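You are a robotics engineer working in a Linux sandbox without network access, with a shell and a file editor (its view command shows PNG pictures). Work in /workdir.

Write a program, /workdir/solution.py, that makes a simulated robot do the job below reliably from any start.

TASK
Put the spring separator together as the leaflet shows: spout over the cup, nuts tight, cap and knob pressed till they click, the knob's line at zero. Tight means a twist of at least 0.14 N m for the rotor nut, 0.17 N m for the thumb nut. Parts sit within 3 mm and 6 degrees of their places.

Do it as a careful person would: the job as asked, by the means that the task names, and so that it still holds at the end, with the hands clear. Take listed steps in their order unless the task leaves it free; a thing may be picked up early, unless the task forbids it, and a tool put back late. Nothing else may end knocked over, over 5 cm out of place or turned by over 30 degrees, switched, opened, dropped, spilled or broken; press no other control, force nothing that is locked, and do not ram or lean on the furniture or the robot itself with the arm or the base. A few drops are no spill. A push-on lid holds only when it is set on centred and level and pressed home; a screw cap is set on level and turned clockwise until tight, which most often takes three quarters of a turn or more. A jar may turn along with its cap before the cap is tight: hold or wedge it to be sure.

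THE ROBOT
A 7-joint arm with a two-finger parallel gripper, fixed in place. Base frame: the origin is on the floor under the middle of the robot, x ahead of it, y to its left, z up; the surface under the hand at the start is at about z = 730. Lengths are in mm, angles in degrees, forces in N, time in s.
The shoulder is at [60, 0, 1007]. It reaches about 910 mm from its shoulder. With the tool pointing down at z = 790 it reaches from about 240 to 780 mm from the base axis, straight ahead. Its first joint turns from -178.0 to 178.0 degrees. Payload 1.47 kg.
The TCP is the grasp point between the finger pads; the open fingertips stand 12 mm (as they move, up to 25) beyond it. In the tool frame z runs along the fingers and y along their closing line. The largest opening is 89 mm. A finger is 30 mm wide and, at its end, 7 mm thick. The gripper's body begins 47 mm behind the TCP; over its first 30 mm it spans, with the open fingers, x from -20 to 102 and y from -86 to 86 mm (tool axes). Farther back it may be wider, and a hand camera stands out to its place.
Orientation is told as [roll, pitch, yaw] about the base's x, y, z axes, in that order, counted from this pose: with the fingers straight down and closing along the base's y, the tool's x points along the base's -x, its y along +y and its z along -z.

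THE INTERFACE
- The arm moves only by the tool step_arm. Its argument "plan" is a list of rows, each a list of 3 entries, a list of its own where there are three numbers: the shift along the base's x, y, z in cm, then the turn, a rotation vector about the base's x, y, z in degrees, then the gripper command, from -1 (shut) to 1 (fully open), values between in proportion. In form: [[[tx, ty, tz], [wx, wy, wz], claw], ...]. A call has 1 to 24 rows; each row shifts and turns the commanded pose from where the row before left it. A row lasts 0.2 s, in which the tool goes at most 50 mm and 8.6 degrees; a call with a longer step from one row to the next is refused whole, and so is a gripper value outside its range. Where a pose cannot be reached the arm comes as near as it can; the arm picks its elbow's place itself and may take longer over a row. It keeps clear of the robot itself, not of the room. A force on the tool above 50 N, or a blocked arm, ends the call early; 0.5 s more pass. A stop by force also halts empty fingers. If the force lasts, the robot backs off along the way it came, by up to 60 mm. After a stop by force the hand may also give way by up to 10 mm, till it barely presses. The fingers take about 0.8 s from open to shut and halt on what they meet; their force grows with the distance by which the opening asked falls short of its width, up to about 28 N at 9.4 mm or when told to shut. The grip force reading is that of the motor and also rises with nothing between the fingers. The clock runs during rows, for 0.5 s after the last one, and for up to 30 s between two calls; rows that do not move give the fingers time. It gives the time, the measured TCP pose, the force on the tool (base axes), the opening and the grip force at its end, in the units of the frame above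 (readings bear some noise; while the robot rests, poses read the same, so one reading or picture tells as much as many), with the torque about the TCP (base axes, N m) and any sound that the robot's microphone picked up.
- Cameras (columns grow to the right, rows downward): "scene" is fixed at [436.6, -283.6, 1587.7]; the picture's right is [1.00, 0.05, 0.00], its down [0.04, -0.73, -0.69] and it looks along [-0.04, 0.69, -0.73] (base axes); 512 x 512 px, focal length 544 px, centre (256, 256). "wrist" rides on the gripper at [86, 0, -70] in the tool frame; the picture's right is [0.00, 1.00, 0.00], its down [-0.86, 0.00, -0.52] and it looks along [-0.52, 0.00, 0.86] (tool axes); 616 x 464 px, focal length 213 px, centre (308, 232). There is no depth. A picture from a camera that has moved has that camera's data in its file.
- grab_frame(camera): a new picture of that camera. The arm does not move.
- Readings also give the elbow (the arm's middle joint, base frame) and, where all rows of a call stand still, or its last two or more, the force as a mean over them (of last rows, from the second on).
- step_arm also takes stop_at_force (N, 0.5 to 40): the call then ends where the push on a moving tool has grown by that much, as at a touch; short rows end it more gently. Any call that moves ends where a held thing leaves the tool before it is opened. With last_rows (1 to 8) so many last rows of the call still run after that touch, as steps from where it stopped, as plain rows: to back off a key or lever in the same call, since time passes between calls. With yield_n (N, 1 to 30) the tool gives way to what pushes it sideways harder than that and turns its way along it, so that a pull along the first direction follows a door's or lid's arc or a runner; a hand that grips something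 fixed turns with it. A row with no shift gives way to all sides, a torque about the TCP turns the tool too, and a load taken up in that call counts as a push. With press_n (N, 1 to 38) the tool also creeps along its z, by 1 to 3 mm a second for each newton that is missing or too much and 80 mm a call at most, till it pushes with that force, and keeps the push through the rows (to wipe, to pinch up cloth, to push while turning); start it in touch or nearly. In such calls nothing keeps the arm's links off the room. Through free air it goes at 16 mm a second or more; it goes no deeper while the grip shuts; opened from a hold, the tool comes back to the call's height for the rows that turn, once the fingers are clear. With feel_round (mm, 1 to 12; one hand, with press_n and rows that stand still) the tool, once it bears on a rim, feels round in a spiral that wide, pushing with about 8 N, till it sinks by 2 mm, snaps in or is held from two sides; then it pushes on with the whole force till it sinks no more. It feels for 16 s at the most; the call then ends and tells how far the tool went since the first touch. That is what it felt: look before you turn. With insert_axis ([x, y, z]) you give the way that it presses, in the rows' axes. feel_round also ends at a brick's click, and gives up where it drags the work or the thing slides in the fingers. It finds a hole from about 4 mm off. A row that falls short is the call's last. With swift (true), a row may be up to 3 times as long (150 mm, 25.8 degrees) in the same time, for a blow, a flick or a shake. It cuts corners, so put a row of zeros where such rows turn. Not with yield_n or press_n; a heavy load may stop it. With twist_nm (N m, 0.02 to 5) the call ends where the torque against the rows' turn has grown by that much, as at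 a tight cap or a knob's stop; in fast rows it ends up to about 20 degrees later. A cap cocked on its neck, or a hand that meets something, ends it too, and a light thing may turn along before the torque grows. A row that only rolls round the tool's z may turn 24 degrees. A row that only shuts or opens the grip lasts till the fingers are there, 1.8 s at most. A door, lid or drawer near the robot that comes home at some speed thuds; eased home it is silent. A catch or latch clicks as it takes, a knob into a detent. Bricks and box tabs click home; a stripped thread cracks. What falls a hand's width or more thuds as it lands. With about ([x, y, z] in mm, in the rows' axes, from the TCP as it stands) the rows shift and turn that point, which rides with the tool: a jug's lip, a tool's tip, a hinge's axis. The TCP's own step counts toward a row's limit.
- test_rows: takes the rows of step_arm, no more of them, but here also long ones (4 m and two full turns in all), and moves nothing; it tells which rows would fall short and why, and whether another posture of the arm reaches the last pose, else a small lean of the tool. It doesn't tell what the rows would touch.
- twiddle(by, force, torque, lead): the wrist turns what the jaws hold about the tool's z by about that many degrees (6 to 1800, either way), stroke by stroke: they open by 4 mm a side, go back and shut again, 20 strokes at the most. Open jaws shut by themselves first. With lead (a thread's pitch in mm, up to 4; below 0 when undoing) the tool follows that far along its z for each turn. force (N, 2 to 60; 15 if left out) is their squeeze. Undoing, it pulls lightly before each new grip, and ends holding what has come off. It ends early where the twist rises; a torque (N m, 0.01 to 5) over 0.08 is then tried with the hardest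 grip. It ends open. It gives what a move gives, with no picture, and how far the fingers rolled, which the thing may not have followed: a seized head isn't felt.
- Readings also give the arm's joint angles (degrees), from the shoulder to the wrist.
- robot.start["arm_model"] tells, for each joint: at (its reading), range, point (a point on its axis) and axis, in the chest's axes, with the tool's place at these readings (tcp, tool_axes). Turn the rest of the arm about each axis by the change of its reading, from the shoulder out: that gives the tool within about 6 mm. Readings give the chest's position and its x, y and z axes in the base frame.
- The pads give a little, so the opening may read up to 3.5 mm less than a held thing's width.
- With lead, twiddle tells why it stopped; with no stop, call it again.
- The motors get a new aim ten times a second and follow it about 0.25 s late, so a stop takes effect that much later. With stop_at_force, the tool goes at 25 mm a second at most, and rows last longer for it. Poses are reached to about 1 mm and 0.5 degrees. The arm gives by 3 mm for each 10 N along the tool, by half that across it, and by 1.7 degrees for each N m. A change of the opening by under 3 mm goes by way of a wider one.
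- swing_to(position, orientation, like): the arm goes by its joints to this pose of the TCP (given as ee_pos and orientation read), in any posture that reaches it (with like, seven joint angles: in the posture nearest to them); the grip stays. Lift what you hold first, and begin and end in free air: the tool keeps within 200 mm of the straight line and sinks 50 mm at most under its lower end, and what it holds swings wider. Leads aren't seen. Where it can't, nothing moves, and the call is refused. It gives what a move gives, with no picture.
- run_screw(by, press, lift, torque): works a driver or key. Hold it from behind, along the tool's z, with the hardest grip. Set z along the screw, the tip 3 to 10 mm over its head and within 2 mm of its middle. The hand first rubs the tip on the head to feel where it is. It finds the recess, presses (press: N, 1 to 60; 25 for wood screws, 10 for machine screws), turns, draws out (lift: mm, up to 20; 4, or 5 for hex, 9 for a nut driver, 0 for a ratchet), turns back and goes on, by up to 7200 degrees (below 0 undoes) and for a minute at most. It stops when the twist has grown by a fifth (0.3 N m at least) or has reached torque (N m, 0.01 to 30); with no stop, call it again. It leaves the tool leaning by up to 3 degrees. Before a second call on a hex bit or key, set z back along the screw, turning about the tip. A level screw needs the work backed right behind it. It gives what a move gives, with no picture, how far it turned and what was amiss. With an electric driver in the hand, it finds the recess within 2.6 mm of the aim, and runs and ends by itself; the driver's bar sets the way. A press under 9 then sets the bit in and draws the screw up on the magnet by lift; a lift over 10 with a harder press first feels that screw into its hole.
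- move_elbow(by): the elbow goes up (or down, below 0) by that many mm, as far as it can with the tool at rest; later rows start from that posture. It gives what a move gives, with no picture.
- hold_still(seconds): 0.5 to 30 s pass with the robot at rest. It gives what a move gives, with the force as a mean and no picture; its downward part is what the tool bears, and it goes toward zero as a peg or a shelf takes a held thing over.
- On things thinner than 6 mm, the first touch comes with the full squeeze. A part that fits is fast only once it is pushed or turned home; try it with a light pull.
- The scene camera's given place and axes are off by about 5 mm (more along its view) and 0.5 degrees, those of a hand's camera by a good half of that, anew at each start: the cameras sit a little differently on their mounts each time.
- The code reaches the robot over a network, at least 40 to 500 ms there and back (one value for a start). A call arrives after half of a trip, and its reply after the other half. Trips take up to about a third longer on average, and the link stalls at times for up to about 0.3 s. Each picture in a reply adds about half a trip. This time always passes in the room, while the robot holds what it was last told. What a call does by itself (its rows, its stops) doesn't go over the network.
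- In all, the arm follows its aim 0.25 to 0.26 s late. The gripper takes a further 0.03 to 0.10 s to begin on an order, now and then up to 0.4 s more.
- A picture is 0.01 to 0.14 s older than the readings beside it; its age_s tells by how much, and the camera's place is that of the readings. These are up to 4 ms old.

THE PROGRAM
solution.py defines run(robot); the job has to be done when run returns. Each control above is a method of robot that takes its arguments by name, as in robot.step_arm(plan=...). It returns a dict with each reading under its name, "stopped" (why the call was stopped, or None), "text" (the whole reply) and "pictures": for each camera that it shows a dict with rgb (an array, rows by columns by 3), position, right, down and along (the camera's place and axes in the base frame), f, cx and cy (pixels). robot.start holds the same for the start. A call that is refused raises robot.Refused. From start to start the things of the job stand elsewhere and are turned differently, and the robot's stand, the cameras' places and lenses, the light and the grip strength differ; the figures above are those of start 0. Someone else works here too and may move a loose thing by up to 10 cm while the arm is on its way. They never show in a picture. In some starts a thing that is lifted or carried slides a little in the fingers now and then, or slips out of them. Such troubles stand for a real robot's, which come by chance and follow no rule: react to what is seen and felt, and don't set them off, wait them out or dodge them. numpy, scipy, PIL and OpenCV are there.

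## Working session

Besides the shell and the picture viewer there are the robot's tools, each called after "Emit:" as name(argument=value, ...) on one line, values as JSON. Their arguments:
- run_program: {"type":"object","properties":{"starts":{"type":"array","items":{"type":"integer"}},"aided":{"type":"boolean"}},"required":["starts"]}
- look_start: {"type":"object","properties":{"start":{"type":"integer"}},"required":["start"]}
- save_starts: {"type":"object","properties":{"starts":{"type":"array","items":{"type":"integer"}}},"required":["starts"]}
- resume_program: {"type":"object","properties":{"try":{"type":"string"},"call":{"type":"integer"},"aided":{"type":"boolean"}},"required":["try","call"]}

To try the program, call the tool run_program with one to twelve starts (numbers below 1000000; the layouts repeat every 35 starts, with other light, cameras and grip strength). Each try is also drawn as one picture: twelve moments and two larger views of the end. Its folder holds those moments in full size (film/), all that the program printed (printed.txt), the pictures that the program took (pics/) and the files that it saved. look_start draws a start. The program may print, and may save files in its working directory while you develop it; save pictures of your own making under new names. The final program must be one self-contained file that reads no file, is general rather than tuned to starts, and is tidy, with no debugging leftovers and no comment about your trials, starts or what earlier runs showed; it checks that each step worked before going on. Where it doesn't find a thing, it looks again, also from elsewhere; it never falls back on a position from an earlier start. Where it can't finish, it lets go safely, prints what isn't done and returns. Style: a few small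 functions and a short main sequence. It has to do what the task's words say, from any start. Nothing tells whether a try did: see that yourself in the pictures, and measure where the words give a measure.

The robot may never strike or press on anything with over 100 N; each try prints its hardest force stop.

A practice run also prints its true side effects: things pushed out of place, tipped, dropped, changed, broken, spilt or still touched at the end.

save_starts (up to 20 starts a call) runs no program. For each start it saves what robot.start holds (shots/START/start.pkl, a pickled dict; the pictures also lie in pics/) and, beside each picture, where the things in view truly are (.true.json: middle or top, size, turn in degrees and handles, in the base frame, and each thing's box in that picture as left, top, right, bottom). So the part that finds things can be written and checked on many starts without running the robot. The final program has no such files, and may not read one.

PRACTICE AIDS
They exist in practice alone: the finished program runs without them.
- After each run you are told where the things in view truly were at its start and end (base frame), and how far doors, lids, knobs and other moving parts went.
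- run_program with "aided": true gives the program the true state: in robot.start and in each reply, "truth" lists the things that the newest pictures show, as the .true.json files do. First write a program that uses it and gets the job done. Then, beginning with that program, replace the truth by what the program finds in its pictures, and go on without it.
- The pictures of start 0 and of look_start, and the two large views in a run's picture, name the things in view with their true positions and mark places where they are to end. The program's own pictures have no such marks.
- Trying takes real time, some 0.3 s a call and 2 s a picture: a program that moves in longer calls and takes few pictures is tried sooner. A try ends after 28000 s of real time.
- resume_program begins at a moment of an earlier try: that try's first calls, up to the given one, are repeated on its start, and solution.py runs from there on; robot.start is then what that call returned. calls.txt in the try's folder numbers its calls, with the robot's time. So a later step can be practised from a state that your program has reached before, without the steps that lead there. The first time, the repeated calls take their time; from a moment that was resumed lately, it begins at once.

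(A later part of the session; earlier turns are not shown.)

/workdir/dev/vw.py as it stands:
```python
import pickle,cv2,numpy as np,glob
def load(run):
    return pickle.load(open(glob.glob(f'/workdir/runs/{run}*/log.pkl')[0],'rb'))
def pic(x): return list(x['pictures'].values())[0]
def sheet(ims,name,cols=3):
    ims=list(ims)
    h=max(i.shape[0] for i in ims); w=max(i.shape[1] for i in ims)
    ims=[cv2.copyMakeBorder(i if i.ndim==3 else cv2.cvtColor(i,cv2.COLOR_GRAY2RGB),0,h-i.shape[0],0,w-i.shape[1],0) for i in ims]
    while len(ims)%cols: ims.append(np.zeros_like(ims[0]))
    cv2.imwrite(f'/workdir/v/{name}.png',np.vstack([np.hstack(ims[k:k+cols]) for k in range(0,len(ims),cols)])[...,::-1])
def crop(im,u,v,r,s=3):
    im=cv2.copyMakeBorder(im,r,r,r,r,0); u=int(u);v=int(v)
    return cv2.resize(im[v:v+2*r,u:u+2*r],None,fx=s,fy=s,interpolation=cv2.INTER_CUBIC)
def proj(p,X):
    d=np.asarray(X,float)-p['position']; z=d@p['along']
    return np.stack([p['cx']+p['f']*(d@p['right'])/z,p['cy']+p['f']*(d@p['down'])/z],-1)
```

Emit:
run_program(starts=[123,124,125,126,127,128,129,130,131,132,133,134])

```text
start 123: the program ran to its end; ended at 1145 s after 582 calls; force stops 0; side effects: none; picture: runs/027_start123/film.png
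truly, at the start (base frame, mm): spacer ring middle [302.0, 342.0, 735.0], turned 3.0 degrees; rotor middle [264.0, 486.0, 743.0], turned -47.0 degrees; rotor paddle middle [428.0, 142.0, 749.0], turned 65.0 degrees; rotor paddle middle [457.0, 128.0, 749.0], turned 65.0 degrees; rotor paddle middle [486.0, 115.0, 749.0], turned 65.0 degrees; rotor paddle middle [515.0, 102.0, 749.0], turned 65.0 degrees; liner ring middle [143.0, 542.0, 750.0], turned 155.0 degrees; catch cup middle [543.0, 214.0, 750.0], turned -54.0 degrees; separator drum middle [378.0, 632.0, 774.0], turned -24.0 degrees; drum lid middle [679.0, 375.0, 744.0], turned -55.0 degrees; hopper middle [654.0, 195.0, 756.0], turned -32.0 degrees; rotor nut middle [238.0, 402.0, 741.0], turned 75.0 degrees; thumb nut middle [370.0, 298.0, 738.0], turned -78.0 degrees; thumb nut middle [586.0, 288.0, 738.0], turned -143.0 degrees; hopper cap middle [394.0, 218.0, 742.0], turned -17.0 degrees; speed knob middle [585.0, 161.0, 738.0], turned 101.0 degrees
truly, at the end (base frame, mm): rotor middle [473.0, 452.0, 806.0], turned -45.0 degrees; rotor paddle middle [451.0, 474.0, 812.0], turned 136.0 degrees; liner ring middle [473.0, 452.0, 800.0], turned 156.0 degrees; catch cup middle [401.0, 380.0, 766.0], turned -39.0 degrees; separator drum middle [458.0, 437.0, 824.0], turned -46.0 degrees; drum lid middle [473.0, 453.0, 877.0], turned -45.0 degrees; hopper middle [472.0, 453.0, 904.0], turned -3.0 degrees; thumb nut middle [425.0, 501.0, 882.0], turned -80.0 degrees; thumb nut middle [521.0, 405.0, 882.0], turned -118.0 degrees; hopper cap middle [472.0, 453.0, 937.0], turned -3.0 degrees; speed knob middle [442.0, 337.0, 755.0], turned -46.0 degrees; separator base middle [448.0, 427.0, 808.0],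 turned -45.0 degrees; paddle rest middle [470.0, 122.0, 736.0], turned -25.0 degrees
the separator is together

start 124: the program ran to its end; ended at 1425 s after 764 calls; force stops 0; side effects: none; picture: runs/027_start124/film.png
truly, at the start (base frame, mm): spacer ring middle [236.0, 299.0, 735.0], turned 71.0 degrees; rotor middle [316.0, 251.0, 743.0], turned -45.0 degrees; rotor paddle middle [463.0, 77.0, 749.0], turned 45.0 degrees; rotor paddle middle [486.0, 55.0, 749.0], turned 45.0 degrees; rotor paddle middle [508.0, 32.0, 749.0], turned 45.0 degrees; rotor paddle middle [531.0, 9.0, 749.0], turned 45.0 degrees; liner ring middle [233.0, 587.0, 750.0], turned -111.0 degrees; catch cup middle [421.0, 133.0, 750.0], turned -161.0 degrees; separator drum middle [437.0, 520.0, 774.0], turned -36.0 degrees; drum lid middle [734.0, 265.0, 744.0], turned -52.0 degrees; hopper middle [698.0, 128.0, 756.0], turned -44.0 degrees; rotor nut middle [188.0, 453.0, 741.0], turned -55.0 degrees; thumb nut middle [510.0, 146.0, 738.0], turned -116.0 degrees; thumb nut middle [624.0, 152.0, 738.0], turned -57.0 degrees; hopper cap middle [570.0, 61.0, 742.0], turned -38.0 degrees; speed knob middle [589.0, -18.0, 738.0], turned 61.0 degrees
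truly, at the end (base frame, mm): rotor middle [509.0, 347.0, 806.0], turned -135.0 degrees; rotor paddle middle [488.0, 325.0, 812.0], turned 45.0 degrees; liner ring middle [509.0, 347.0, 800.0], turned 173.0 degrees; catch cup middle [437.0, 274.0, 766.0], turned -135.0 degrees; separator drum middle [494.0, 331.0, 824.0], turned -44.0 degrees; drum lid middle [509.0, 346.0, 877.0], turned -45.0 degrees; hopper middle [509.0, 346.0, 904.0], turned -28.0 degrees; thumb nut middle [461.0, 395.0, 882.0], turned -114.0 degrees; thumb nut middle [557.0, 299.0, 882.0], turned -30.0 degrees; hopper cap middle [509.0, 346.0, 937.0], turned -7.0 degrees; speed knob middle [478.0, 231.0, 755.0], turned -46.0 degrees; separator base middle [483.0, 321.0, 808.0], turned -45.0 degrees; paddle rest middle [497.0, 43.0, 736.0], turned -45.0 degrees
knob: it has slipped out
rotor: it has slipped out
rotor: it has slipped out
the separator is together

start 125: the program ran to its end; ended at 1218 s after 573 calls; force stops 0; side effects: none; picture: runs/027_start125/film.png
truly, at the start (base frame, mm): spacer ring middle [73.0, 449.0, 735.0], turned -163.0 degrees; rotor middle [163.0, 381.0, 743.0], turned -54.0 degrees; rotor paddle middle [324.0, 240.0, 749.0], turned 42.0 degrees; rotor paddle middle [346.0, 216.0, 749.0], turned 42.0 degrees; rotor paddle middle [367.0, 193.0, 749.0], turned 42.0 degrees; rotor paddle middle [388.0, 169.0, 749.0], turned 42.0 degrees; liner ring middle [31.0, 768.0, 750.0], turned 53.0 degrees; catch cup middle [337.0, 337.0, 750.0], turned -31.0 degrees; separator drum middle [202.0, 713.0, 774.0], turned -8.0 degrees; drum lid middle [516.0, 414.0, 744.0], turned -40.0 degrees; hopper middle [503.0, 265.0, 756.0],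 turned -42.0 degrees; rotor nut middle [29.0, 567.0, 741.0], turned 5.0 degrees; thumb nut middle [393.0, 376.0, 738.0], turned -50.0 degrees; thumb nut middle [436.0, 289.0, 738.0], turned 127.0 degrees; hopper cap middle [268.0, 272.0, 742.0], turned -51.0 degrees; speed knob middle [435.0, 199.0, 738.0], turned 159.0 degrees
truly, at the end (base frame, mm): rotor middle [332.0, 523.0, 806.0], turned -45.0 degrees; rotor paddle middle [311.0, 502.0, 812.0], turned 45.0 degrees; liner ring middle [332.0, 524.0, 800.0], turned -22.0 degrees; catch cup middle [260.0, 451.0, 766.0], turned -16.0 degrees; separator drum middle [317.0, 508.0, 824.0], turned -46.0 degrees; drum lid middle [332.0, 524.0, 877.0], turned -45.0 degrees; hopper middle [332.0, 524.0, 904.0], turned -12.0 degrees; rotor nut middle [332.0, 523.0, 830.0], turned 33.0 degrees; thumb nut middle [284.0, 571.0, 882.0], turned -64.0 degrees; thumb nut middle [380.0, 475.0, 882.0], turned -167.0 degrees; hopper cap middle [332.0, 524.0, 937.0], turned -50.0 degrees; speed knob middle [301.0, 407.0, 755.0], turned -44.0 degrees; separator base middle [307.0, 498.0, 808.0], turned -45.0 degrees; paddle rest middle [356.0, 205.0, 736.0], turned -48.0 degrees
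the separator is together

start 126: the program ran to its end; ended at 1426 s after 638 calls; force stops 0; side effects: none; picture: runs/027_start126/film.png
truly, at the start (base frame, mm): spacer ring middle [103.0, 454.0, 735.0], turned -131.0 degrees; rotor middle [195.0, 556.0, 743.0], turned -32.0 degrees; rotor paddle middle [367.0, 245.0, 749.0], turned 43.0 degrees; rotor paddle middle [388.0, 222.0, 749.0], turned 43.0 degrees; rotor paddle middle [410.0, 198.0, 749.0], turned 43.0 degrees; rotor paddle middle [432.0, 175.0, 749.0], turned 43.0 degrees; liner ring middle [98.0, 659.0, 750.0], turned 56.0 degrees; catch cup middle [272.0, 352.0, 750.0], turned 129.0 degrees; separator drum middle [234.0, 756.0, 774.0], turned -35.0 degrees; drum lid middle [673.0, 469.0, 744.0], turned 48.0 degrees; hopper middle [633.0, 316.0, 756.0], turned -56.0 degrees; rotor nut middle [118.0, 505.0, 741.0], turned -161.0 degrees; thumb nut middle [422.0, 350.0, 738.0], turned -158.0 degrees; thumb nut middle [544.0, 428.0, 738.0], turned 129.0 degrees; hopper cap middle [451.0, 266.0, 742.0], turned 154.0 degrees; speed knob middle [526.0, 230.0, 738.0], turned 91.0 degrees
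truly, at the end (base frame, mm): rotor middle [403.0, 524.0, 806.0], turned -44.0 degrees; liner ring middle [403.0, 523.0, 800.0], turned 57.0 degrees; catch cup middle [331.0, 451.0, 766.0], turned 129.0 degrees; separator drum middle [387.0, 508.0, 824.0], turned -45.0 degrees; drum lid middle [404.0, 524.0, 877.0], turned 135.0 degrees; hopper middle [403.0, 524.0, 904.0], turned -28.0 degrees; thumb nut middle [451.0, 475.0, 882.0], turned -147.0 degrees; thumb nut middle [355.0, 572.0, 882.0], turned 115.0 degrees; hopper cap middle [403.0, 524.0, 936.0], turned -176.0 degrees; speed knob middle [372.0, 407.0, 755.0], turned -44.0 degrees; separator base middle [377.0, 498.0, 808.0], turned -45.0 degrees; paddle rest middle [399.0, 210.0, 736.0], turned -47.0 degrees
knob: it has come off again
the separator is together

start 127: the program ran to its end; ended at 1238 s after 622 calls; force stops 0; side effects: none; picture: runs/027_start127/film.png
truly, at the start (base frame, mm): spacer ring middle [62.0, 608.0, 735.0], turned -167.0 degrees; rotor middle [96.0, 517.0, 743.0], turned -140.0 degrees; rotor paddle middle [267.0, 317.0, 749.0], turned 35.0 degrees; rotor paddle middle [285.0, 291.0, 749.0], turned 35.0 degrees; rotor paddle middle [303.0, 265.0, 749.0], turned 35.0 degrees; rotor paddle middle [322.0, 238.0, 749.0], turned 35.0 degrees; liner ring middle [33.0, 732.0, 750.0], turned 44.0 degrees; catch cup middle [188.0, 441.0, 750.0], turned -22.0 degrees; separator drum middle [195.0, 781.0, 774.0], turned -36.0 degrees; drum lid middle [534.0, 519.0, 744.0], turned -130.0 degrees; hopper middle [392.0, 203.0, 756.0], turned 164.0 degrees; rotor nut middle [10.0, 630.0, 741.0], turned -134.0 degrees; thumb nut middle [424.0, 464.0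, 738.0], turned -45.0 degrees; thumb nut middle [353.0, 447.0, 738.0], turned -37.0 degrees; hopper cap middle [338.0, 365.0, 742.0], turned -40.0 degrees; speed knob middle [446.0, 340.0, 738.0], turned 2.0 degrees
truly, at the end (base frame, mm): rotor middle [332.0, 594.0, 806.0], turned -135.0 degrees; rotor paddle middle [310.0, 573.0, 812.0], turned 45.0 degrees; rotor paddle middle [353.0, 573.0, 812.0], turned -45.0 degrees; rotor paddle middle [310.0, 617.0, 812.0], turned 135.0 degrees; liner ring middle [332.0, 595.0, 800.0], turned 15.0 degrees; catch cup middle [260.0, 522.0, 766.0], turned -37.0 degrees; separator drum middle [317.0, 580.0, 824.0], turned -45.0 degrees; drum lid middle [332.0, 594.0, 877.0], turned -45.0 degrees; hopper middle [332.0, 594.0, 904.0], turned -165.0 degrees; rotor nut middle [332.0, 594.0, 830.0], turned -104.0 degrees; thumb nut middle [284.0, 642.0, 882.0], turned -61.0 degrees; thumb nut middle [380.0, 546.0, 882.0], turned 77.0 degrees; hopper cap middle [331.0, 594.0, 937.0], turned -41.0 degrees; speed knob middle [301.0, 478.0, 755.0], turned -42.0 degrees; separator base middle [307.0, 569.0, 808.0], turned -45.0 degrees; paddle rest middle [293.0, 279.0, 736.0], turned -55.0 degrees
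the separator is together

start 128: the program ran to its end; ended at 1134 s after 619 calls; force stops 0; side effects: none; picture: runs/027_start128/film.png
truly, at the start (base frame, mm): spacer ring middle [166.0, 440.0, 735.0], turned 55.0 degrees; rotor middle [265.0, 553.0, 743.0], turned -51.0 degrees; rotor paddle middle [450.0, 237.0, 749.0], turned 50.0 degrees; rotor paddle middle [474.0, 216.0, 749.0], turned 50.0 degrees; rotor paddle middle [498.0, 195.0, 749.0], turned 50.0 degrees; rotor paddle middle [523.0, 175.0, 749.0], turned 50.0 degrees; liner ring middle [153.0, 647.0, 750.0], turned 87.0 degrees; catch cup middle [404.0, 322.0, 750.0], turned 174.0 degrees; separator drum middle [336.0, 724.0, 774.0], turned -92.0 degrees; drum lid middle [708.0, 414.0, 744.0], turned 3.0 degrees; hopper middle [643.0, 265.0, 756.0], turned 132.0 degrees; rotor nut middle [148.0, 493.0, 741.0], turned 162.0 degrees; thumb nut middle [538.0, 370.0, 738.0], turned -179.0 degrees; thumb nut middle [502.0, 326.0, 738.0], turned -23.0 degrees; hopper cap middle [569.0, 221.0, 742.0], turned -39.0 degrees; speed knob middle [621.0, 183.0, 738.0], turned -81.0 degrees
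truly, at the end (base frame, mm): rotor middle [474.0, 523.0, 806.0], turned -45.0 degrees; liner ring middle [474.0, 523.0, 800.0], turned 87.0 degrees; catch cup middle [401.0, 451.0, 766.0], turned 173.0 degrees; separator drum middle [457.0, 509.0, 824.0], turned -47.0 degrees; drum lid middle [474.0, 524.0, 877.0], turned -45.0 degrees; hopper middle [474.0, 523.0, 904.0], turned 147.0 degrees; thumb nut middle [522.0, 475.0, 882.0], turned -160.0 degrees; thumb nut middle [426.0, 571.0, 882.0], turned 177.0 degrees; hopper cap middle [474.0, 523.0, 937.0], turned -25.0 degrees; speed knob middle [442.0, 407.0, 755.0], turned -43.0 degrees; separator base middle [448.0, 498.0, 808.0], turned -45.0 degrees; paddle rest middle [487.0, 205.0, 736.0], turned -41.0 degrees
paddle: it touched something on its way down
the separator is together

start 129: the program ran to its end; ended at 1430 s after 627 calls; force stops 0; side effects: none; picture: runs/027_start129/film.png
truly, at the start (base frame, mm): spacer ring middle [121.0, 411.0, 735.0], turned 52.0 degrees; rotor middle [157.0, 512.0, 743.0], turned -39.0 degrees; rotor paddle middle [284.0, 215.0, 749.0], turned 38.0 degrees; rotor paddle middle [304.0, 190.0, 749.0], turned 38.0 degrees; rotor paddle middle [324.0, 164.0, 749.0], turned 38.0 degrees; rotor paddle middle [343.0, 139.0, 749.0], turned 38.0 degrees; liner ring middle [77.0, 617.0, 750.0], turned 115.0 degrees; catch cup middle [249.0, 312.0, 750.0], turned -33.0 degrees; separator drum middle [204.0, 739.0, 774.0], turned -176.0 degrees; drum lid middle [569.0, 358.0, 744.0], turned -40.0 degrees; hopper middle [506.0, 547.0, 756.0], turned -115.0 degrees; rotor nut middle [41.0, 493.0, 741.0], turned 178.0 degrees; thumb nut middle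 [402.0, 306.0, 738.0], turned 44.0 degrees; thumb nut middle [494.0, 288.0, 738.0], turned -136.0 degrees; hopper cap middle [462.0, 187.0, 742.0], turned -17.0 degrees; speed knob middle [545.0, 208.0, 738.0], turned -77.0 degrees
truly, at the end (base frame, mm): rotor middle [368.0, 488.0, 806.0], turned -45.0 degrees; rotor paddle middle [346.0, 466.0, 812.0], turned 45.0 degrees; rotor paddle middle [389.0, 467.0, 812.0], turned -45.0 degrees; liner ring middle [367.0, 488.0, 800.0], turned 115.0 degrees; catch cup middle [296.0, 416.0, 766.0], turned -21.0 degrees; separator drum middle [352.0, 473.0, 824.0], turned -45.0 degrees; drum lid middle [368.0, 488.0, 877.0], turned -45.0 degrees; hopper middle [368.0, 488.0, 904.0], turned -145.0 degrees; thumb nut middle [320.0, 536.0, 882.0], turned 28.0 degrees; thumb nut middle [416.0, 440.0, 882.0], turned -112.0 degrees; hopper cap middle [368.0, 489.0, 937.0], turned 13.0 degrees; speed knob middle [337.0, 372.0, 755.0], turned -43.0 degrees; separator base middle [342.0, 462.0, 808.0], turned -45.0 degrees; paddle rest middle [314.0, 177.0, 736.0], turned -52.0 degrees
knob: it has come off again
the separator is together

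start 130: the program ran to its end; ended at 1545 s after 722 calls; force stops 0; side effects: none; picture: runs/027_start130/film.png
truly, at the start (base frame, mm): spacer ring middle [305.0, 454.0, 735.0], turned 116.0 degrees; rotor middle [396.0, 363.0, 743.0], turned 111.0 degrees; rotor paddle middle [492.0, 234.0, 749.0], turned 52.0 degrees; rotor paddle middle [517.0, 214.0, 749.0], turned 52.0 degrees; rotor paddle middle [543.0, 195.0, 749.0], turned 52.0 degrees; rotor paddle middle [568.0, 175.0, 749.0], turned 52.0 degrees; liner ring middle [235.0, 626.0, 750.0], turned 118.0 degrees; catch cup middle [572.0, 320.0, 750.0], turned -139.0 degrees; separator drum middle [332.0, 797.0, 774.0], turned 89.0 degrees; drum lid middle [767.0, 386.0, 744.0], turned -53.0 degrees; hopper middle [692.0, 280.0, 756.0], turned -47.0 degrees; rotor nut middle [314.0, 514.0, 741.0], turned -9.0 degrees; thumb nut middle [593.0, 391.0, 738.0], turned -46.0 degrees; thumb nut middle [662.0, 450.0, 738.0], turned -43.0 degrees; hopper cap middle [617.0, 248.0, 742.0], turned -41.0 degrees; speed knob middle [670.0, 344.0, 738.0], turned -30.0 degrees
truly, at the end (base frame, mm): rotor middle [544.0, 524.0, 806.0], turned 45.0 degrees; rotor paddle middle [523.0, 503.0, 812.0], turned 45.0 degrees; liner ring middle [544.0, 524.0, 800.0], turned 133.0 degrees; catch cup middle [472.0, 451.0, 766.0], turned -127.0 degrees; separator drum middle [529.0, 509.0, 824.0], turned -44.0 degrees; drum lid middle [544.0, 523.0, 877.0], turned -45.0 degrees; hopper middle [544.0, 524.0, 904.0], turned -33.0 degrees; thumb nut middle [496.0, 571.0, 882.0], turned -163.0 degrees; thumb nut middle [592.0, 475.0, 882.0], turned -74.0 degrees; hopper cap middle [544.0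, 523.0, 937.0], turned -31.0 degrees; speed knob middle [513.0, 407.0, 755.0], turned -46.0 degrees; separator base middle [519.0, 498.0, 808.0], turned -45.0 degrees; paddle rest middle [530.0, 204.0, 736.0], turned -38.0 degrees; separator leaflet middle [740.0, 692.0, 863.0], turned -43.0 degrees
paddle: it has slipped out
liner: it is not where it was
the separator is together

start 131: the program ran to its end; ended at 1395 s after 621 calls; force stops 0; side effects: none; picture: runs/027_start131/film.png
truly, at the start (base frame, mm): spacer ring middle [256.0, 446.0, 735.0], turned 128.0 degrees; rotor middle [264.0, 568.0, 743.0], turned 30.0 degrees; rotor paddle middle [409.0, 247.0, 749.0], turned 39.0 degrees; rotor paddle middle [430.0, 222.0, 749.0], turned 39.0 degrees; rotor paddle middle [450.0, 198.0, 749.0], turned 39.0 degrees; rotor paddle middle [470.0, 173.0, 749.0], turned 39.0 degrees; liner ring middle [165.0, 663.0, 750.0], turned -162.0 degrees; catch cup middle [351.0, 361.0, 750.0], turned -28.0 degrees; separator drum middle [278.0, 797.0, 774.0], turned 51.0 degrees; drum lid middle [680.0, 403.0, 744.0], turned -133.0 degrees; hopper middle [646.0, 238.0, 756.0], turned -119.0 degrees; rotor nut middle [151.0, 537.0, 741.0], turned 142.0 degrees; thumb nut middle [611.0, 458.0, 738.0], turned 128.0 degrees; thumb nut middle [601.0, 323.0, 738.0], turned -63.0 degrees; hopper cap middle [530.0, 236.0, 742.0], turned -49.0 degrees; speed knob middle [584.0, 177.0, 738.0], turned 7.0 degrees
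truly, at the end (base frame, mm): rotor middle [474.0, 524.0, 806.0], turned 45.0 degrees; liner ring middle [473.0, 524.0, 800.0], turned -161.0 degrees; catch cup middle [402.0, 451.0, 766.0], turned -17.0 degrees; separator drum middle [458.0, 509.0, 824.0], turned -45.0 degrees; drum lid middle [473.0, 523.0, 877.0], turned -45.0 degrees; hopper middle [474.0, 523.0, 904.0], turned -99.0 degrees; thumb nut middle [522.0, 475.0, 882.0], turned 124.0 degrees; thumb nut middle [425.0, 572.0, 882.0], turned -63.0 degrees; hopper cap middle [474.0, 523.0, 936.0], turned -34.0 degrees; speed knob middle [443.0, 407.0, 755.0], turned -47.0 degrees; separator base middle [448.0, 498.0, 808.0], turned -45.0 degrees; paddle rest middle [440.0, 210.0, 736.0], turned -51.0 degrees
hopper: it is not where it was
the separator is together

start 132: the program ran to its end; ended at 1120 s after 572 calls; force stops 0; side effects: none; picture: runs/027_start132/film.png
truly, at the start (base frame, mm): spacer ring middle [95.0, 572.0, 735.0], turned 106.0 degrees; rotor middle [131.0, 452.0, 743.0], turned -12.0 degrees; rotor paddle middle [270.0, 284.0, 749.0], turned 47.0 degrees; rotor paddle middle [293.0, 262.0, 749.0], turned 47.0 degrees; rotor paddle middle [316.0, 240.0, 749.0], turned 47.0 degrees; rotor paddle middle [339.0, 218.0, 749.0], turned 47.0 degrees; liner ring middle [8.0, 694.0, 750.0], turned -164.0 degrees; catch cup middle [317.0, 378.0, 750.0], turned -49.0 degrees; separator drum middle [149.0, 820.0, 774.0], turned -167.0 degrees; drum lid middle [547.0, 493.0, 744.0], turned -21.0 degrees; hopper middle [506.0, 343.0, 756.0], turned -45.0 degrees; rotor nut middle [-15.0, 577.0, 741.0], turned 112.0 degrees; thumb nut middle [349.0,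 426.0, 738.0], turned -49.0 degrees; thumb nut middle [443.0, 387.0, 738.0], turned -64.0 degrees; hopper cap middle [399.0, 340.0, 742.0], turned -35.0 degrees; speed knob middle [391.0, 241.0, 738.0], turned -74.0 degrees
truly, at the end (base frame, mm): rotor middle [333.0, 594.0, 806.0], turned -44.0 degrees; rotor paddle middle [312.0, 572.0, 812.0], turned 45.0 degrees; rotor paddle middle [354.0, 573.0, 812.0], turned -44.0 degrees; liner ring middle [333.0, 593.0, 800.0], turned -179.0 degrees; catch cup middle [260.0, 522.0, 766.0], turned -49.0 degrees; separator drum middle [317.0, 578.0, 824.0], turned -45.0 degrees; drum lid middle [332.0, 594.0, 877.0], turned -45.0 degrees; hopper middle [332.0, 594.0, 904.0], turned -30.0 degrees; thumb nut middle [380.0, 546.0, 882.0], turned -19.0 degrees; thumb nut middle [284.0, 642.0, 882.0], turned -55.0 degrees; hopper cap middle [332.0, 594.0, 937.0], turned -20.0 degrees; speed knob middle [301.0, 478.0, 755.0], turned -44.0 degrees; separator base middle [307.0, 569.0, 808.0], turned -45.0 degrees; paddle rest middle [304.0, 251.0, 736.0], turned -44.0 degrees
the separator is together

start 133: the program ran to its end; ended at 1280 s after 652 calls; force stops 0; side effects: none; picture: runs/027_start133/film.png
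truly, at the start (base frame, mm): spacer ring middle [35.0, 467.0, 735.0], turned -167.0 degrees; rotor middle [190.0, 363.0, 743.0], turned 39.0 degrees; rotor paddle middle [237.0, 254.0, 749.0], turned 62.0 degrees; rotor paddle middle [265.0, 239.0, 749.0], turned 62.0 degrees; rotor paddle middle [294.0, 224.0, 749.0], turned 62.0 degrees; rotor paddle middle [322.0, 209.0, 749.0], turned 62.0 degrees; liner ring middle [136.0, 611.0, 750.0], turned -20.0 degrees; catch cup middle [341.0, 341.0, 750.0], turned -42.0 degrees; separator drum middle [226.0, 758.0, 774.0], turned -158.0 degrees; drum lid middle [554.0, 424.0, 744.0], turned 7.0 degrees; hopper middle [505.0, 272.0, 756.0], turned -45.0 degrees; rotor nut middle [41.0, 558.0, 741.0], turned 18.0 degrees; thumb nut middle [402.0, 382.0, 738.0], turned -14.0 degrees; thumb nut middle [459.0, 336.0, 738.0], turned -56.0 degrees; hopper cap middle [384.0, 248.0, 742.0], turned -61.0 degrees; speed knob middle [394.0, 154.0, 738.0], turned 94.0 degrees
truly, at the end (base frame, mm): rotor middle [332.0, 524.0, 806.0], turned 44.0 degrees; liner ring middle [332.0, 523.0, 800.0], turned -19.0 degrees; catch cup middle [260.0, 451.0, 766.0], turned -17.0 degrees; separator drum middle [317.0, 507.0, 824.0], turned -45.0 degrees; drum lid middle [332.0, 524.0, 877.0], turned -45.0 degrees; hopper middle [331.0, 524.0, 904.0], turned -15.0 degrees; thumb nut middle [284.0, 571.0, 882.0], turned -30.0 degrees; thumb nut middle [380.0, 475.0, 882.0], turned -62.0 degrees; hopper cap middle [331.0, 524.0, 936.0], turned -44.0 degrees; speed knob middle [301.0, 407.0, 755.0], turned -44.0 degrees; separator base middle [307.0, 498.0, 808.0], turned -45.0 degrees; paddle rest middle [280.0, 231.0, 736.0], turned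 -28.0 degrees
rotor: it is not where it was
the separator is together

start 134: the program ran to its end; ended at 1083 s after 589 calls; force stops 0; side effects: none; picture: runs/027_start134/film.png
truly, at the start (base frame, mm): spacer ring middle [217.0, 455.0, 735.0], turned 163.0 degrees; rotor middle [172.0, 593.0, 743.0], turned -39.0 degrees; rotor paddle middle [252.0, 368.0, 749.0], turned 28.0 degrees; rotor paddle middle [267.0, 340.0, 749.0], turned 28.0 degrees; rotor paddle middle [282.0, 311.0, 749.0], turned 28.0 degrees; rotor paddle middle [297.0, 283.0, 749.0], turned 28.0 degrees; liner ring middle [22.0, 643.0, 750.0], turned -180.0 degrees; catch cup middle [377.0, 347.0, 750.0], turned 45.0 degrees; separator drum middle [235.0, 753.0, 774.0], turned 37.0 degrees; drum lid middle [586.0, 442.0, 744.0], turned -6.0 degrees; hopper middle [357.0, 235.0, 756.0], turned 171.0 degrees; rotor nut middle [133.0, 449.0, 741.0], turned -65.0 degrees; thumb nut middle [418.0, 418.0, 738.0], turned -66.0 degrees; thumb nut middle [477.0, 348.0, 738.0], turned 52.0 degrees; hopper cap middle [443.0, 294.0, 742.0], turned -48.0 degrees; speed knob middle [464.0, 219.0, 738.0], turned 35.0 degrees
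truly, at the end (base frame, mm): rotor middle [368.0, 558.0, 806.0], turned -46.0 degrees; rotor paddle middle [346.0, 537.0, 812.0], turned 45.0 degrees; rotor paddle middle [389.0, 537.0, 812.0], turned -46.0 degrees; liner ring middle [368.0, 559.0, 800.0], turned 165.0 degrees; catch cup middle [295.0, 486.0, 766.0], turned 71.0 degrees; separator drum middle [352.0, 544.0, 824.0], turned -46.0 degrees; drum lid middle [367.0, 558.0, 877.0], turned -45.0 degrees; hopper middle [366.0, 559.0, 904.0], turned -173.0 degrees; thumb nut middle [319.0, 607.0, 882.0], turned -82.0 degrees; thumb nut middle [416.0, 510.0, 882.0], turned 76.0 degrees; hopper cap middle [366.0, 559.0, 937.0], turned -18.0 degrees; speed knob middle [336.0, 443.0, 755.0], turned -47.0 degrees; separator base middle [342.0, 533.0, 808.0], turned -45.0 degrees; paddle rest middle [274.0, 326.0, 736.0], turned -62.0 degrees
the separator is together
```

```bash
cd /workdir && md5sum solution.py final_027.py; ls runs/027_start126; head -5 runs/027_start126/calls.txt | cut -c1-250; cat runs/027_start126/printed.txt; grep -n -i "snap\|pop\|click" runs/027_start126/calls.txt | cut -c1-250 | head -20; grep -l "come off again" runs/*/printed.txt
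```

```text
3e0f59ad03380480b4d54685a2c757f0  solution.py
3e0f59ad03380480b4d54685a2c757f0  final_027.py
calls.txt
film
film.png
pics
printed.txt
solution.py
1 0.2 s grab_frame
2 8.5 s step_arm
3 10.1 s step_arm
4 10.5 s grab_frame
5 18.5 s step_arm
knob: it has come off again
the separator is together
runs/017_start28/printed.txt
runs/027_start126/printed.txt
runs/027_start129/printed.txt
```

```bash
cd /workdir && for s in 126 129; do echo == $s; sed -n 45,175p runs/027_start$s/calls.txt | awk '{printf "%s:%s%s ", $1,$2,substr($4,1,1)}'; echo; ls runs/027_start$s/pics | grep png | sed -n 1,75p | tr '\n' ' '; echo; done; grep -n -B12 -A12 "come off again" runs/017_start28/dbg.txt | cut -c1-160
```

```text
== 126
45:124.5s 46:124.9g 47:126.9s 48:132.4s 49:137.9s 50:139.9s 51:141.3s 52:144.0s 53:144.4g 54:146.2s 55:147.5m 56:151.8s 57:152.2g 58:158.2s 59:159.9s 60:160.3g 61:163.1s 62:165.1s 63:165.5g 64:167.6s 65:171.8s 66:172.2g 67:175.4s 68:175.8g 69:177.8s 70:180.7s 71:182.0s 72:184.7s 73:185.1g 74:187.1s 75:188.3m 76:192.7s 77:193.1g 78:199.0s 79:201.5s 80:202.0g 81:204.5s 82:206.0s 83:206.4g 84:208.6s 85:214.4s 86:215.9s 87:216.3g 88:219.8s 89:220.2g 90:222.3s 91:225.6s 92:226.9s 93:229.6s 94:230.0g 95:231.6s 96:234.3s 97:240.1s 98:241.8s 99:242.2g 100:246.4s 101:246.8g 102:251.0s 103:251.4g 104:255.5s 105:255.9g 106:261.9s 107:263.2s 108:263.6g 109:268.0s 110:268.4g 111:278.6s 112:280.1s 113:282.4s 114:285.0s 115:285.4g 116:291.3s 117:293.3s 118:295.2s 119:297.5s 120:297.9g 121:303.9s 122:305.6s 123:307.9s 124:310.3s 125:310.7g 126:315.8s 127:317.0m 128:322.7s 129:324.6s 130:325.0g 131:331.0s 132:332.9s 133:333.3g 134:335.7s 135:337.2s 136:337.6g 137:339.4s 138:341.0s 139:342.3s 140:345.0s 141:345.4g 142:346.9s 143:351.2s 144:351.6g 145:357.6s 146:359.7s 147:360.1g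 148:362.7s 149:364.2s 150:364.8g 151:367.0s 152:372.4s 153:372.9g 154:377.4s 155:377.8g 156:379.9s 157:385.4s 158:389.9s 159:391.2s 160:393.9s 161:394.3g 162:396.5s 163:400.6s 164:401.0g 165:407.0s 166:409.3s 167:409.7g 168:412.3s 169:413.8s 170:414.2g 171:416.3s 172:422.3s 173:424.0s 174:424.4g 175:426.6s 
000_scene.png 000_wrist.png 001_scene.png 005_wrist.png 009_wrist.png 013_wrist.png 015_wrist.png 018_wrist.png 023_wrist.png 027_wrist.png 029_wrist.png 033_wrist.png 037_wrist.png 043_wrist.png 047_wrist.png 051_wrist.png 057_wrist.png 059_wrist.png 068_wrist.png 073_wrist.png 077_wrist.png 080_wrist.png 084_wrist.png 086_wrist.png 092_wrist.png 097_wrist.png 101_wrist.png 104_wrist.png 109_wrist.png 111_wrist.png 117_wrist.png 123_wrist.png 125_wrist.png 127_wrist.png 130_wrist.png 133_wrist.png 135_wrist.png 141_wrist.png 147_wrist.png 152_wrist.png 158_wrist.png 162_wrist.png 165_wrist.png 170_wrist.png 174_wrist.png 177_wrist.png 180_wrist.png 184_wrist.png 186_wrist.png 193_wrist.png 196_wrist.png 199_wrist.png 202_wrist.png 207_wrist.png 209_wrist.png 246_wrist.png 252_wrist.png 254_wrist.png 257_wrist.png 277_wrist.png 282_wrist.png 285_wrist.png 288_wrist.png 292_wrist.png 294_wrist.png 300_wrist.png 303_wrist.png 307_wrist.png 310_wrist.png 314_wrist.png 317_wrist.png 321_wrist.png 323_wrist.png 328_wrist.png 332_wrist.png 
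== 129
45:123.8s 46:129.3s 47:134.9s 48:136.9s 49:138.4s 50:141.1s 51:141.6g 52:143.4s 53:147.8s 54:148.2g 55:154.1s 56:155.9s 57:156.3g 58:159.1s 59:161.2s 60:161.6g 61:163.8s 62:167.9s 63:168.4g 64:171.6s 65:172.0g 66:174.0s 67:176.7s 68:178.6s 69:180.8s 70:182.1s 71:184.8s 72:185.3g 73:187.3s 74:191.6s 75:192.1g 76:198.1s 77:200.6s 78:201.1g 79:203.6s 80:205.2s 81:205.6g 82:207.9s 83:213.8s 84:215.3s 85:215.8g 86:219.2s 87:219.7g 88:221.8s 89:225.0s 90:226.6s 91:229.3s 92:229.7g 93:231.3s 94:234.1s 95:238.2s 96:238.7g 97:242.9s 98:243.4g 99:244.8m 100:248.8s 101:249.2g 102:253.4s 103:253.8g 104:255.3m 105:261.2s 106:262.3s 107:262.7g 108:266.8s 109:267.3g 110:277.3s 111:278.9s 112:281.2s 113:283.5s 114:284.0g 115:290.0s 116:292.0s 117:293.9s 118:296.3s 119:296.7g 120:302.7s 121:304.5s 122:306.8s 123:309.2s 124:309.6g 125:314.6s 126:320.3s 127:322.2s 128:322.7g 129:328.7s 130:330.6s 131:331.2g 132:333.8s 133:335.1s 134:335.6g 135:337.4s 136:339.1s 137:340.5s 138:343.2s 139:343.6g 140:345.0s 141:349.4s 142:349.9g 143:355.9s 144:358.0s 145:358.4g 146:361.0s 147:362.6s 148:363.1g 149:365.5s 150:370.9s 151:371.4g 152:375.9s 153:376.3g 154:378.4s 155:384.0s 156:388.1s 157:389.4s 158:392.1s 159:392.6g 160:394.9s 161:399.1s 162:399.5g 163:405.4s 164:407.8s 165:408.2g 166:410.7s 167:412.2s 168:412.7g 169:414.8s 170:416.1m 171:422.1s 172:424.8s 173:425.3g 174:427.5s 175:428.0g 
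000_scene.png 000_wrist.png 001_scene.png 005_wrist.png 009_wrist.png 012_wrist.png 014_wrist.png 019_wrist.png 024_wrist.png 028_wrist.png 030_wrist.png 034_wrist.png 037_wrist.png 043_wrist.png 047_wrist.png 051_wrist.png 056_wrist.png 058_wrist.png 067_wrist.png 071_wrist.png 075_wrist.png 078_wrist.png 082_wrist.png 084_wrist.png 093_wrist.png 096_wrist.png 100_wrist.png 103_wrist.png 108_wrist.png 110_wrist.png 116_wrist.png 120_wrist.png 123_wrist.png 126_wrist.png 129_wrist.png 133_wrist.png 136_wrist.png 142_wrist.png 148_wrist.png 153_wrist.png 158_wrist.png 161_wrist.png 165_wrist.png 170_wrist.png 174_wrist.png 177_wrist.png 180_wrist.png 184_wrist.png 186_wrist.png 193_wrist.png 196_wrist.png 199_wrist.png 202_wrist.png 208_wrist.png 210_wrist.png 247_wrist.png 252_wrist.png 254_wrist.png 257_wrist.png 276_wrist.png 280_wrist.png 284_wrist.png 287_wrist.png 291_wrist.png 293_wrist.png 299_wrist.png 302_wrist.png 306_wrist.png 309_wrist.png 312_wrist.png 316_wrist.png 320_wrist.png 322_wrist.png 327_wrist.png 331_wrist.png 
73-   #43 picture
74-slide [0.0, 0.01] 0.66 57
75-   truth-belief [0.16, -0.86, 0.02] yaw -0.9 tilt 0 0.1
76-base [-0.24, 0.18] -0.04 0.5 178
77-   #44 4 {'stop_at_force': 5} t121.8 p[300.5, 406.7, 790.4] y-165 F[0.18, -0.25, -0.6] M[0.01, 0.04, -0.01] g24.4/27.9 j3=-113 
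78-   #45 15 {'stop_at_force': 3.5} t124.8 p[300.7, 407.3, 778.9] y-165 F[1.1, 0.3, -2.5] M[0.01, 0.02, -0.05] g24.4/27.7 j3=-113 heard: snap | stopped in row 1
79-lowered -1.04 [0.09, -0.16]
80-   #46 1  t126.2 p[300.3, 406.6, 779.2] y-164 F[0.13, -0.09, -0.57] M[0.03, -0.03, -0.01] g36.4/0.0 j3=-113 heard: pop
81-   #47 9 {'stop_at_force': 5} t128.9 p[301.3, 406.7, 815.8] y-164 F[-0.36, -0.18, -0.03] M[0.03, 0.01, -0.01] g36.4/0.1 j3=-107 
82-   #48 picture
83-   TRUTH-seat [-0.29, 0.42, -0.7] yaw -3.0 tilt 0 0.0
84-SEATED knob [-0.44, 0.58, -0.15] -2.7 0.2 0.62 0.72 84
85:TROUBLE it has come off again
86-   #49 1  t130.8 p[301.3, 406.7, 815.8] y-164 F[0.11, -0.05, 0.16] M[-0.03, -0.04, 0.0] g44.5/0.2 j3=-107 
87-   #50 9 {'stop_at_force': 5} t133.6 p[301.3, 406.7, 849.2] y-164 F[-0.15, -0.22, 0.18] M[-0.01, 0.0, -0.01] g44.5/0.0 j3=-102 
88-   #51 move_elbow {'by': 100} t135.0 p[301.2, 406.7, 849.1] y-165 F[-0.6, -0.5, 0.8] M[0.01, 0.03, -0.02] g44.5/0.2 j3=-112 out of reach, approached as far a
89-   #52 16  t139.2 p[302.8, 466.9, 979.5] y-118 F[0.34, -0.13, 0.03] M[-0.01, -0.05, 0.0] g44.5/0.0 j3=-86 
90-   #53 picture
91-base [0.06, -0.1] -0.03 0.59 341
92-base [0.06, -0.1] -0.03 0.59 341
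93-   #54 move_elbow {'by': 100} t141.4 p[302.9, 466.6, 979.3] y-118 F[-0.8, 0.2, 0.4] M[0.0, 0.01, -0.02] g44.5/0.0 j3=-87 out of reach, approached as far as t
94-   #55 15  t145.3 p[158.4, 310.7, 936.5] y-108 F[-0.35, -0.56, -0.02] M[-0.01, 0.03, 0.0] g44.5/0.1 j3=-38 
95-   #56 picture
96-   #57 move_elbow {'by': 100} t147.5 p[157.9, 310.9, 936.6] y-108 F[0.7, 0.6, 0.0] M[0.04, 0.07, 0.02] g44.5/0.0 j3=-11 out of reach, approached as far as th
97-   #58 15  t151.6 p[0.6, 521.4, 936.2] y-83 F[-0.41, 0.3, -0.44] M[-0.02, 0.02, 0.02] g44.5/0.2 j3=-2 
```

```bash
cd /workdir && cat dev/rec.py dev/common.py dev/full.py | head -120; cat dev/lib.py | head -70
```

```text
# ---- development recorder
import pickle as _pickle, time as _time, traceback as _tb, builtins as _bi
_LOG = []
_CUT = "; the commanded pose now lies on the row's line, as far along as the tool got"
_OUT = open('dbg.txt', 'w')
def dbg(*a):
    _OUT.write(' '.join(str(np.round(x, 2).tolist()) if isinstance(x, (np.ndarray, float)) else str(x) for x in a) + '\n'); _OUT.flush()
class Rec:
    def __init__(s, robot):
        s.robot, s.start, s.Refused, s.n, s.pics = robot, robot.start, robot.Refused, 0, 0
        s.truth, s.offset = robot.start.get('truth'), 0
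    def __getattr__(s, name):
        def call(**kw):
            r = getattr(s.robot, name)(**kw); s.n += 1
            e = {k: v for k, v in r.items() if k != 'pictures'}
            e.update(call=name, n=s.n, args=kw)
            if r.get('pictures'):
                s.pics += 1; p = list(r['pictures'].values())[0]
                e['pic'] = {**p, 'rgb': cv2.imencode('.jpg', p['rgb'], [cv2.IMWRITE_JPEG_QUALITY, 97, cv2.IMWRITE_JPEG_SAMPLING_FACTOR, cv2.IMWRITE_JPEG_SAMPLING_FACTOR_444])[1]}
                s.truth = r.get('truth')
                dbg(f'   #{s.n} picture')
            elif name != 'test_rows':
                known = ('time_s','ee_pos','orientation','contact_force','mean force','wrist_torque','finger_gap','grasp_force','joint angles','elbow','joints allow','chest')
                extra = ' | '.join(l for l in r['text'].split('\n') if not l.startswith(known))
                o = {k: (v if not isinstance(v, float) else round(v, 2)) for k, v in kw.items() if k not in ('plan', 'position', 'orientation', 'like')}
                dbg(f"   #{s.n} {name if name != 'step_arm' else len(kw['plan'])} {o or ''} t{r['time_s']} p{r['ee_pos']} y{r['orientation'][2]:.0f} F{r.get('mean force', r['contact_force'])} M{r['wrist_torque']} g{r['finger_gap']}/{r['grasp_force']} j3={r['joint angles'][2]:.0f} {extra.replace('the force on the tool changed by as much as was asked','FORCE').replace(_CUT,'')}")
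            _LOG.append(e)
            return r
        return call
def recorded(main):
    def run(robot):
        t = _time.time()
        try:
            main(Rec(robot))
        except Exception:
            print(_tb.format_exc()[-900:]); dbg(_tb.format_exc())
        _pickle.dump(_LOG, open('rec.pkl', 'wb'))
        dbg('real', _time.time() - t, 'cpu', _time.process_time())
    return run
NAMES={'speed knob':KNOB,'catch cup':CUP,'spacer ring':SPACER,'rotor':ROTOR,'rotor nut':ROTOR_NUT,'rotor paddle':PADDLE,'liner ring':LINER,'separator drum':DRUM,'drum lid':LID,'thumb nut':THUMB_NUT,'hopper':HOPPER,'hopper cap':CAP}
def true_pose(t):
    T=upright(*t['centre'][:2],t['foot_top_z'][0],t['yaw'])
    if t['name']=='separator drum': T=T@pose((0,21.5,0))
    return T
def dbg_truth(arm,bench,x):
    held=isinstance(x,Held); part=x.part if held else x
    P=arm.tool@inv(x.hold) if held else part.pose
    c=[t for t in (arm.robot.truth or []) if NAMES.get(t['name']) is part.kind]
    if c:
        t=min(c,key=lambda t:norm(true_pose(t)[:3,3]-P[:3,3])); T=true_pose(t)
        F=turn(UP,-yaw_of(arm.tool)) if held else inv(bench.base)[:3,:3]
        dbg('   truth-belief' if held else '   TRUTH-seat',F@(T[:3,3]-P[:3,3]),'yaw',round(wrap(t['yaw']-yaw_of(P),360/part.kind.ways),1) if part.kind.ways<24 else '','tilt',t['tilt'],round(tilt_of(P),1))
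def dbg_checkpoint(arm,bench,steps):
    pk=lambda L:[(LEAFLET_ORDER.index(p.kind),p.pose,p.score) for p in L]
    k=len(list(leaflet_steps()))-len(steps)
    dbg('CHECKPOINT',k,'call',arm.robot.n+arm.robot.offset,'t',arm.reading['time_s'])
    _pickle.dump(dict(n=arm.robot.n+arm.robot.offset,base=bench.base,mount=arm.mount,claw=arm.claw,step=k,loose=pk(bench.loose),built=pk(bench.built),leaflet=bench.leaflet,stands=bench.stands,fix=[T for _,T in bench.fixtures],model=arm.robot.start['arm_model']),open(f'state_{k}.pkl','wb'))
def restore(robot,path):
    s=_pickle.load(open(path,'rb')); robot.start.setdefault('arm_model',s['model']); robot.offset=s['n']
    arm=Arm(robot); arm.mount,arm.claw=s['mount'],s['claw']; bench=Bench(s['base'])
    un=lambda L:[Part(LEAFLET_ORDER[k],T,d) for k,T,d in L]
    bench.loose=un(s['loose']); bench.leaflet,bench.stands=s['leaflet'],s['stands']
    bench.fixtures=[(PADDLE_REST,T) for T in s['fix']]; steps=list(leaflet_steps())
    if 'step' in s: bench.built=un(s['built']); return arm,bench,steps[s['step']:]
    done=[x for x in steps if x[0] is fit_part][:s['done']]
    bench.built=[Part(k,bench.base@seat,.5) for _,k,seat in done]
    nxt=[i for i,x in enumerate(steps) if x[0] is fit_part][s['done']]
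    return arm,bench,steps[nxt:]
def dbg_lie(arm,part):
    c=[t for t in (arm.robot.truth or []) if NAMES.get(t['name']) is part.kind]
    if c:
        t=min(c,key=lambda t:norm(t['centre']-part.middle))
        dbg('   TRUTH-lie',np.array(t['centre'])-part.middle,'tilt',t['tilt'],round(part.tilt),'yaw',t['yaw'],round(yaw_of(part.pose)))
PATIENCE=2300
run=recorded(run)
import glob,pickle,json,sys
def dbg(*a): pass
dbg_truth=dbg_checkpoint=dbg_lie=dbg
exec(''.join(open(f).read() for f in sorted(glob.glob('/workdir/src/*.py'))))
from vw import sheet,crop,load,pic
def truth(i):
    t={}
    for c in ['scene','wrist']:
        for x in json.load(open(f'/workdir/shots/{i%35}/pics/000_{c}.true.json'))['things']: t[(x['name'],tuple(x['centre']))]=x
    return list(t.values())
def overlay(view,items,s=1,screens=()):
    im=cv2.resize(view.image.astype(np.uint8),None,fx=s,fy=s,interpolation=cv2.INTER_CUBIC)
    for sh,T in items:
        P,n=visible_edges(sh,T,view,view.camera,screens)
        for p in view.pixels(carry_points(T,P)): cv2.circle(im,tuple(((p+.5)*s*16-8).astype(int)),int(8*max(1,s*.5)),(0,255,0),-1,cv2.LINE_AA,4)
    return im
def rec(run):
    L=pickle.load(open(glob.glob(f'/workdir/runs/{run}*/rec.pkl')[0],'rb'))
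    for e in L:
        if 'pic' in e: e['pic']['rgb']=cv2.imdecode(e['pic']['rgb'],1)
    return L
def views_of(L,mount=np.eye(4)):
    V=[];gap=89.;C=[];T=None
    for e in L:
        gap=e.get('finger_gap',gap)
        if 'ee_pos' in e: T=pose(e['ee_pos'],Rotation.from_euler('xyz',e['orientation'],degrees=True).as_matrix()@TOOL_DOWN)
        if 'pic' in e:
            C.append(carry_points(inv(T),e['pic']['position']) if T is not None and e['args']['camera']=='wrist' else (86.37,0,-69.93)); v=View(e['pic'],mount,np.median(C,0),gap if e['args']['camera']=='wrist' else None); v.n=e['n']; v.truth=e.get('truth'); V.append(v)
    return V
def state(run,k): return pickle.load(open(glob.glob(f'/workdir/runs/{run}*/state_{k}.pkl')[0],'rb'))
import re as _re
NAMES={'speed knob':KNOB,'catch cup':CUP,'spacer ring':SPACER,'rotor':ROTOR,'rotor nut':ROTOR_NUT,'rotor paddle':PADDLE,'liner ring':LINER,'separator drum':DRUM,'drum lid':LID,'thumb nut':THUMB_NUT,'hopper':HOPPER,'hopper cap':CAP}
BY={k.name.replace(' ','_'):k for k in LEAFLET_ORDER}
class Case:
    def __init__(s,run):
        s.run=run; s.L=pickle.load(open(glob.glob(f'/workdir/runs/{run}*/rec.pkl')[0],'rb')); s.log=open(glob.glob(f'/workdir/runs/{run}*/dbg.txt')[0]).read().split('\n')
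        s.cps=[(int(l.split()[3]),int(l.split()[1])) for l in s.log if l.startswith('CHECKPOINT')]
        s.mount=state(run,s.cps[0][1])['mount']
        s.ex=[(int(l.split()[2]),BY[l.split()[1]],np.array(json.loads(l[l.index('['):])).reshape(4,4)) for l in s.log if l.startswith('EXAMINE')]
    def views(s,n,k):
        idx=[i for i,e in enumerate(s.L) if 'pic' in e and e['n']<=n][-k:]
        return views_of([{**e,'pic':{**e['pic'],'rgb':cv2.imdecode(e['pic']['rgb'],1)}} if 'pic' in e else e for e in s.L[idx[0]-1:idx[-1]+1]],s.mount)
    def at(s,n):
        st=state(s.run,[k for m,k in s.cps if m<=n][-1]); r=[e for e in s.L if 'ee_pos' in e and e['n']<=n][-1]
        class R: start={**r,'arm_model':st['model']}
        arm=Arm(R); bench=Bench(st['base']); un=lambda L:[Part(LEAFLET_ORDER[k],T,d) for k,T,d in L]
        bench.built=un(st['built']); bench.leaflet,bench.stands=st['leaflet'],st['stands']; bench.fixtures=[(PADDLE_REST,T) for T in st['fix']]
        bench.usual_scores.update({p.kind:p.score for p in un(state(s.run,s.cps[0][1])['loose'])})
        tr=[t for e in s.L if n-40<e['n']<=n and 'pic' in e for t in (e.get('truth') or [])]
        bench.loose=[p for p in un(st['loose']) if not tr or any(NAMES.get(t['name']) is p.kind and norm(np.array(t['centre'][:2])-p.pose[:2,3])<(26 if p.kind is DRUM else 6) for t in tr)]
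        return arm,bench
    def examined(s,i):
        n,kind,guess=s.ex[i]; arm,bench=s.at(n); chart=Chart(s.views(n,3),bench.base)
        return arm,bench,chart,recognise(chart,kind,guess,bench.shapes())
```

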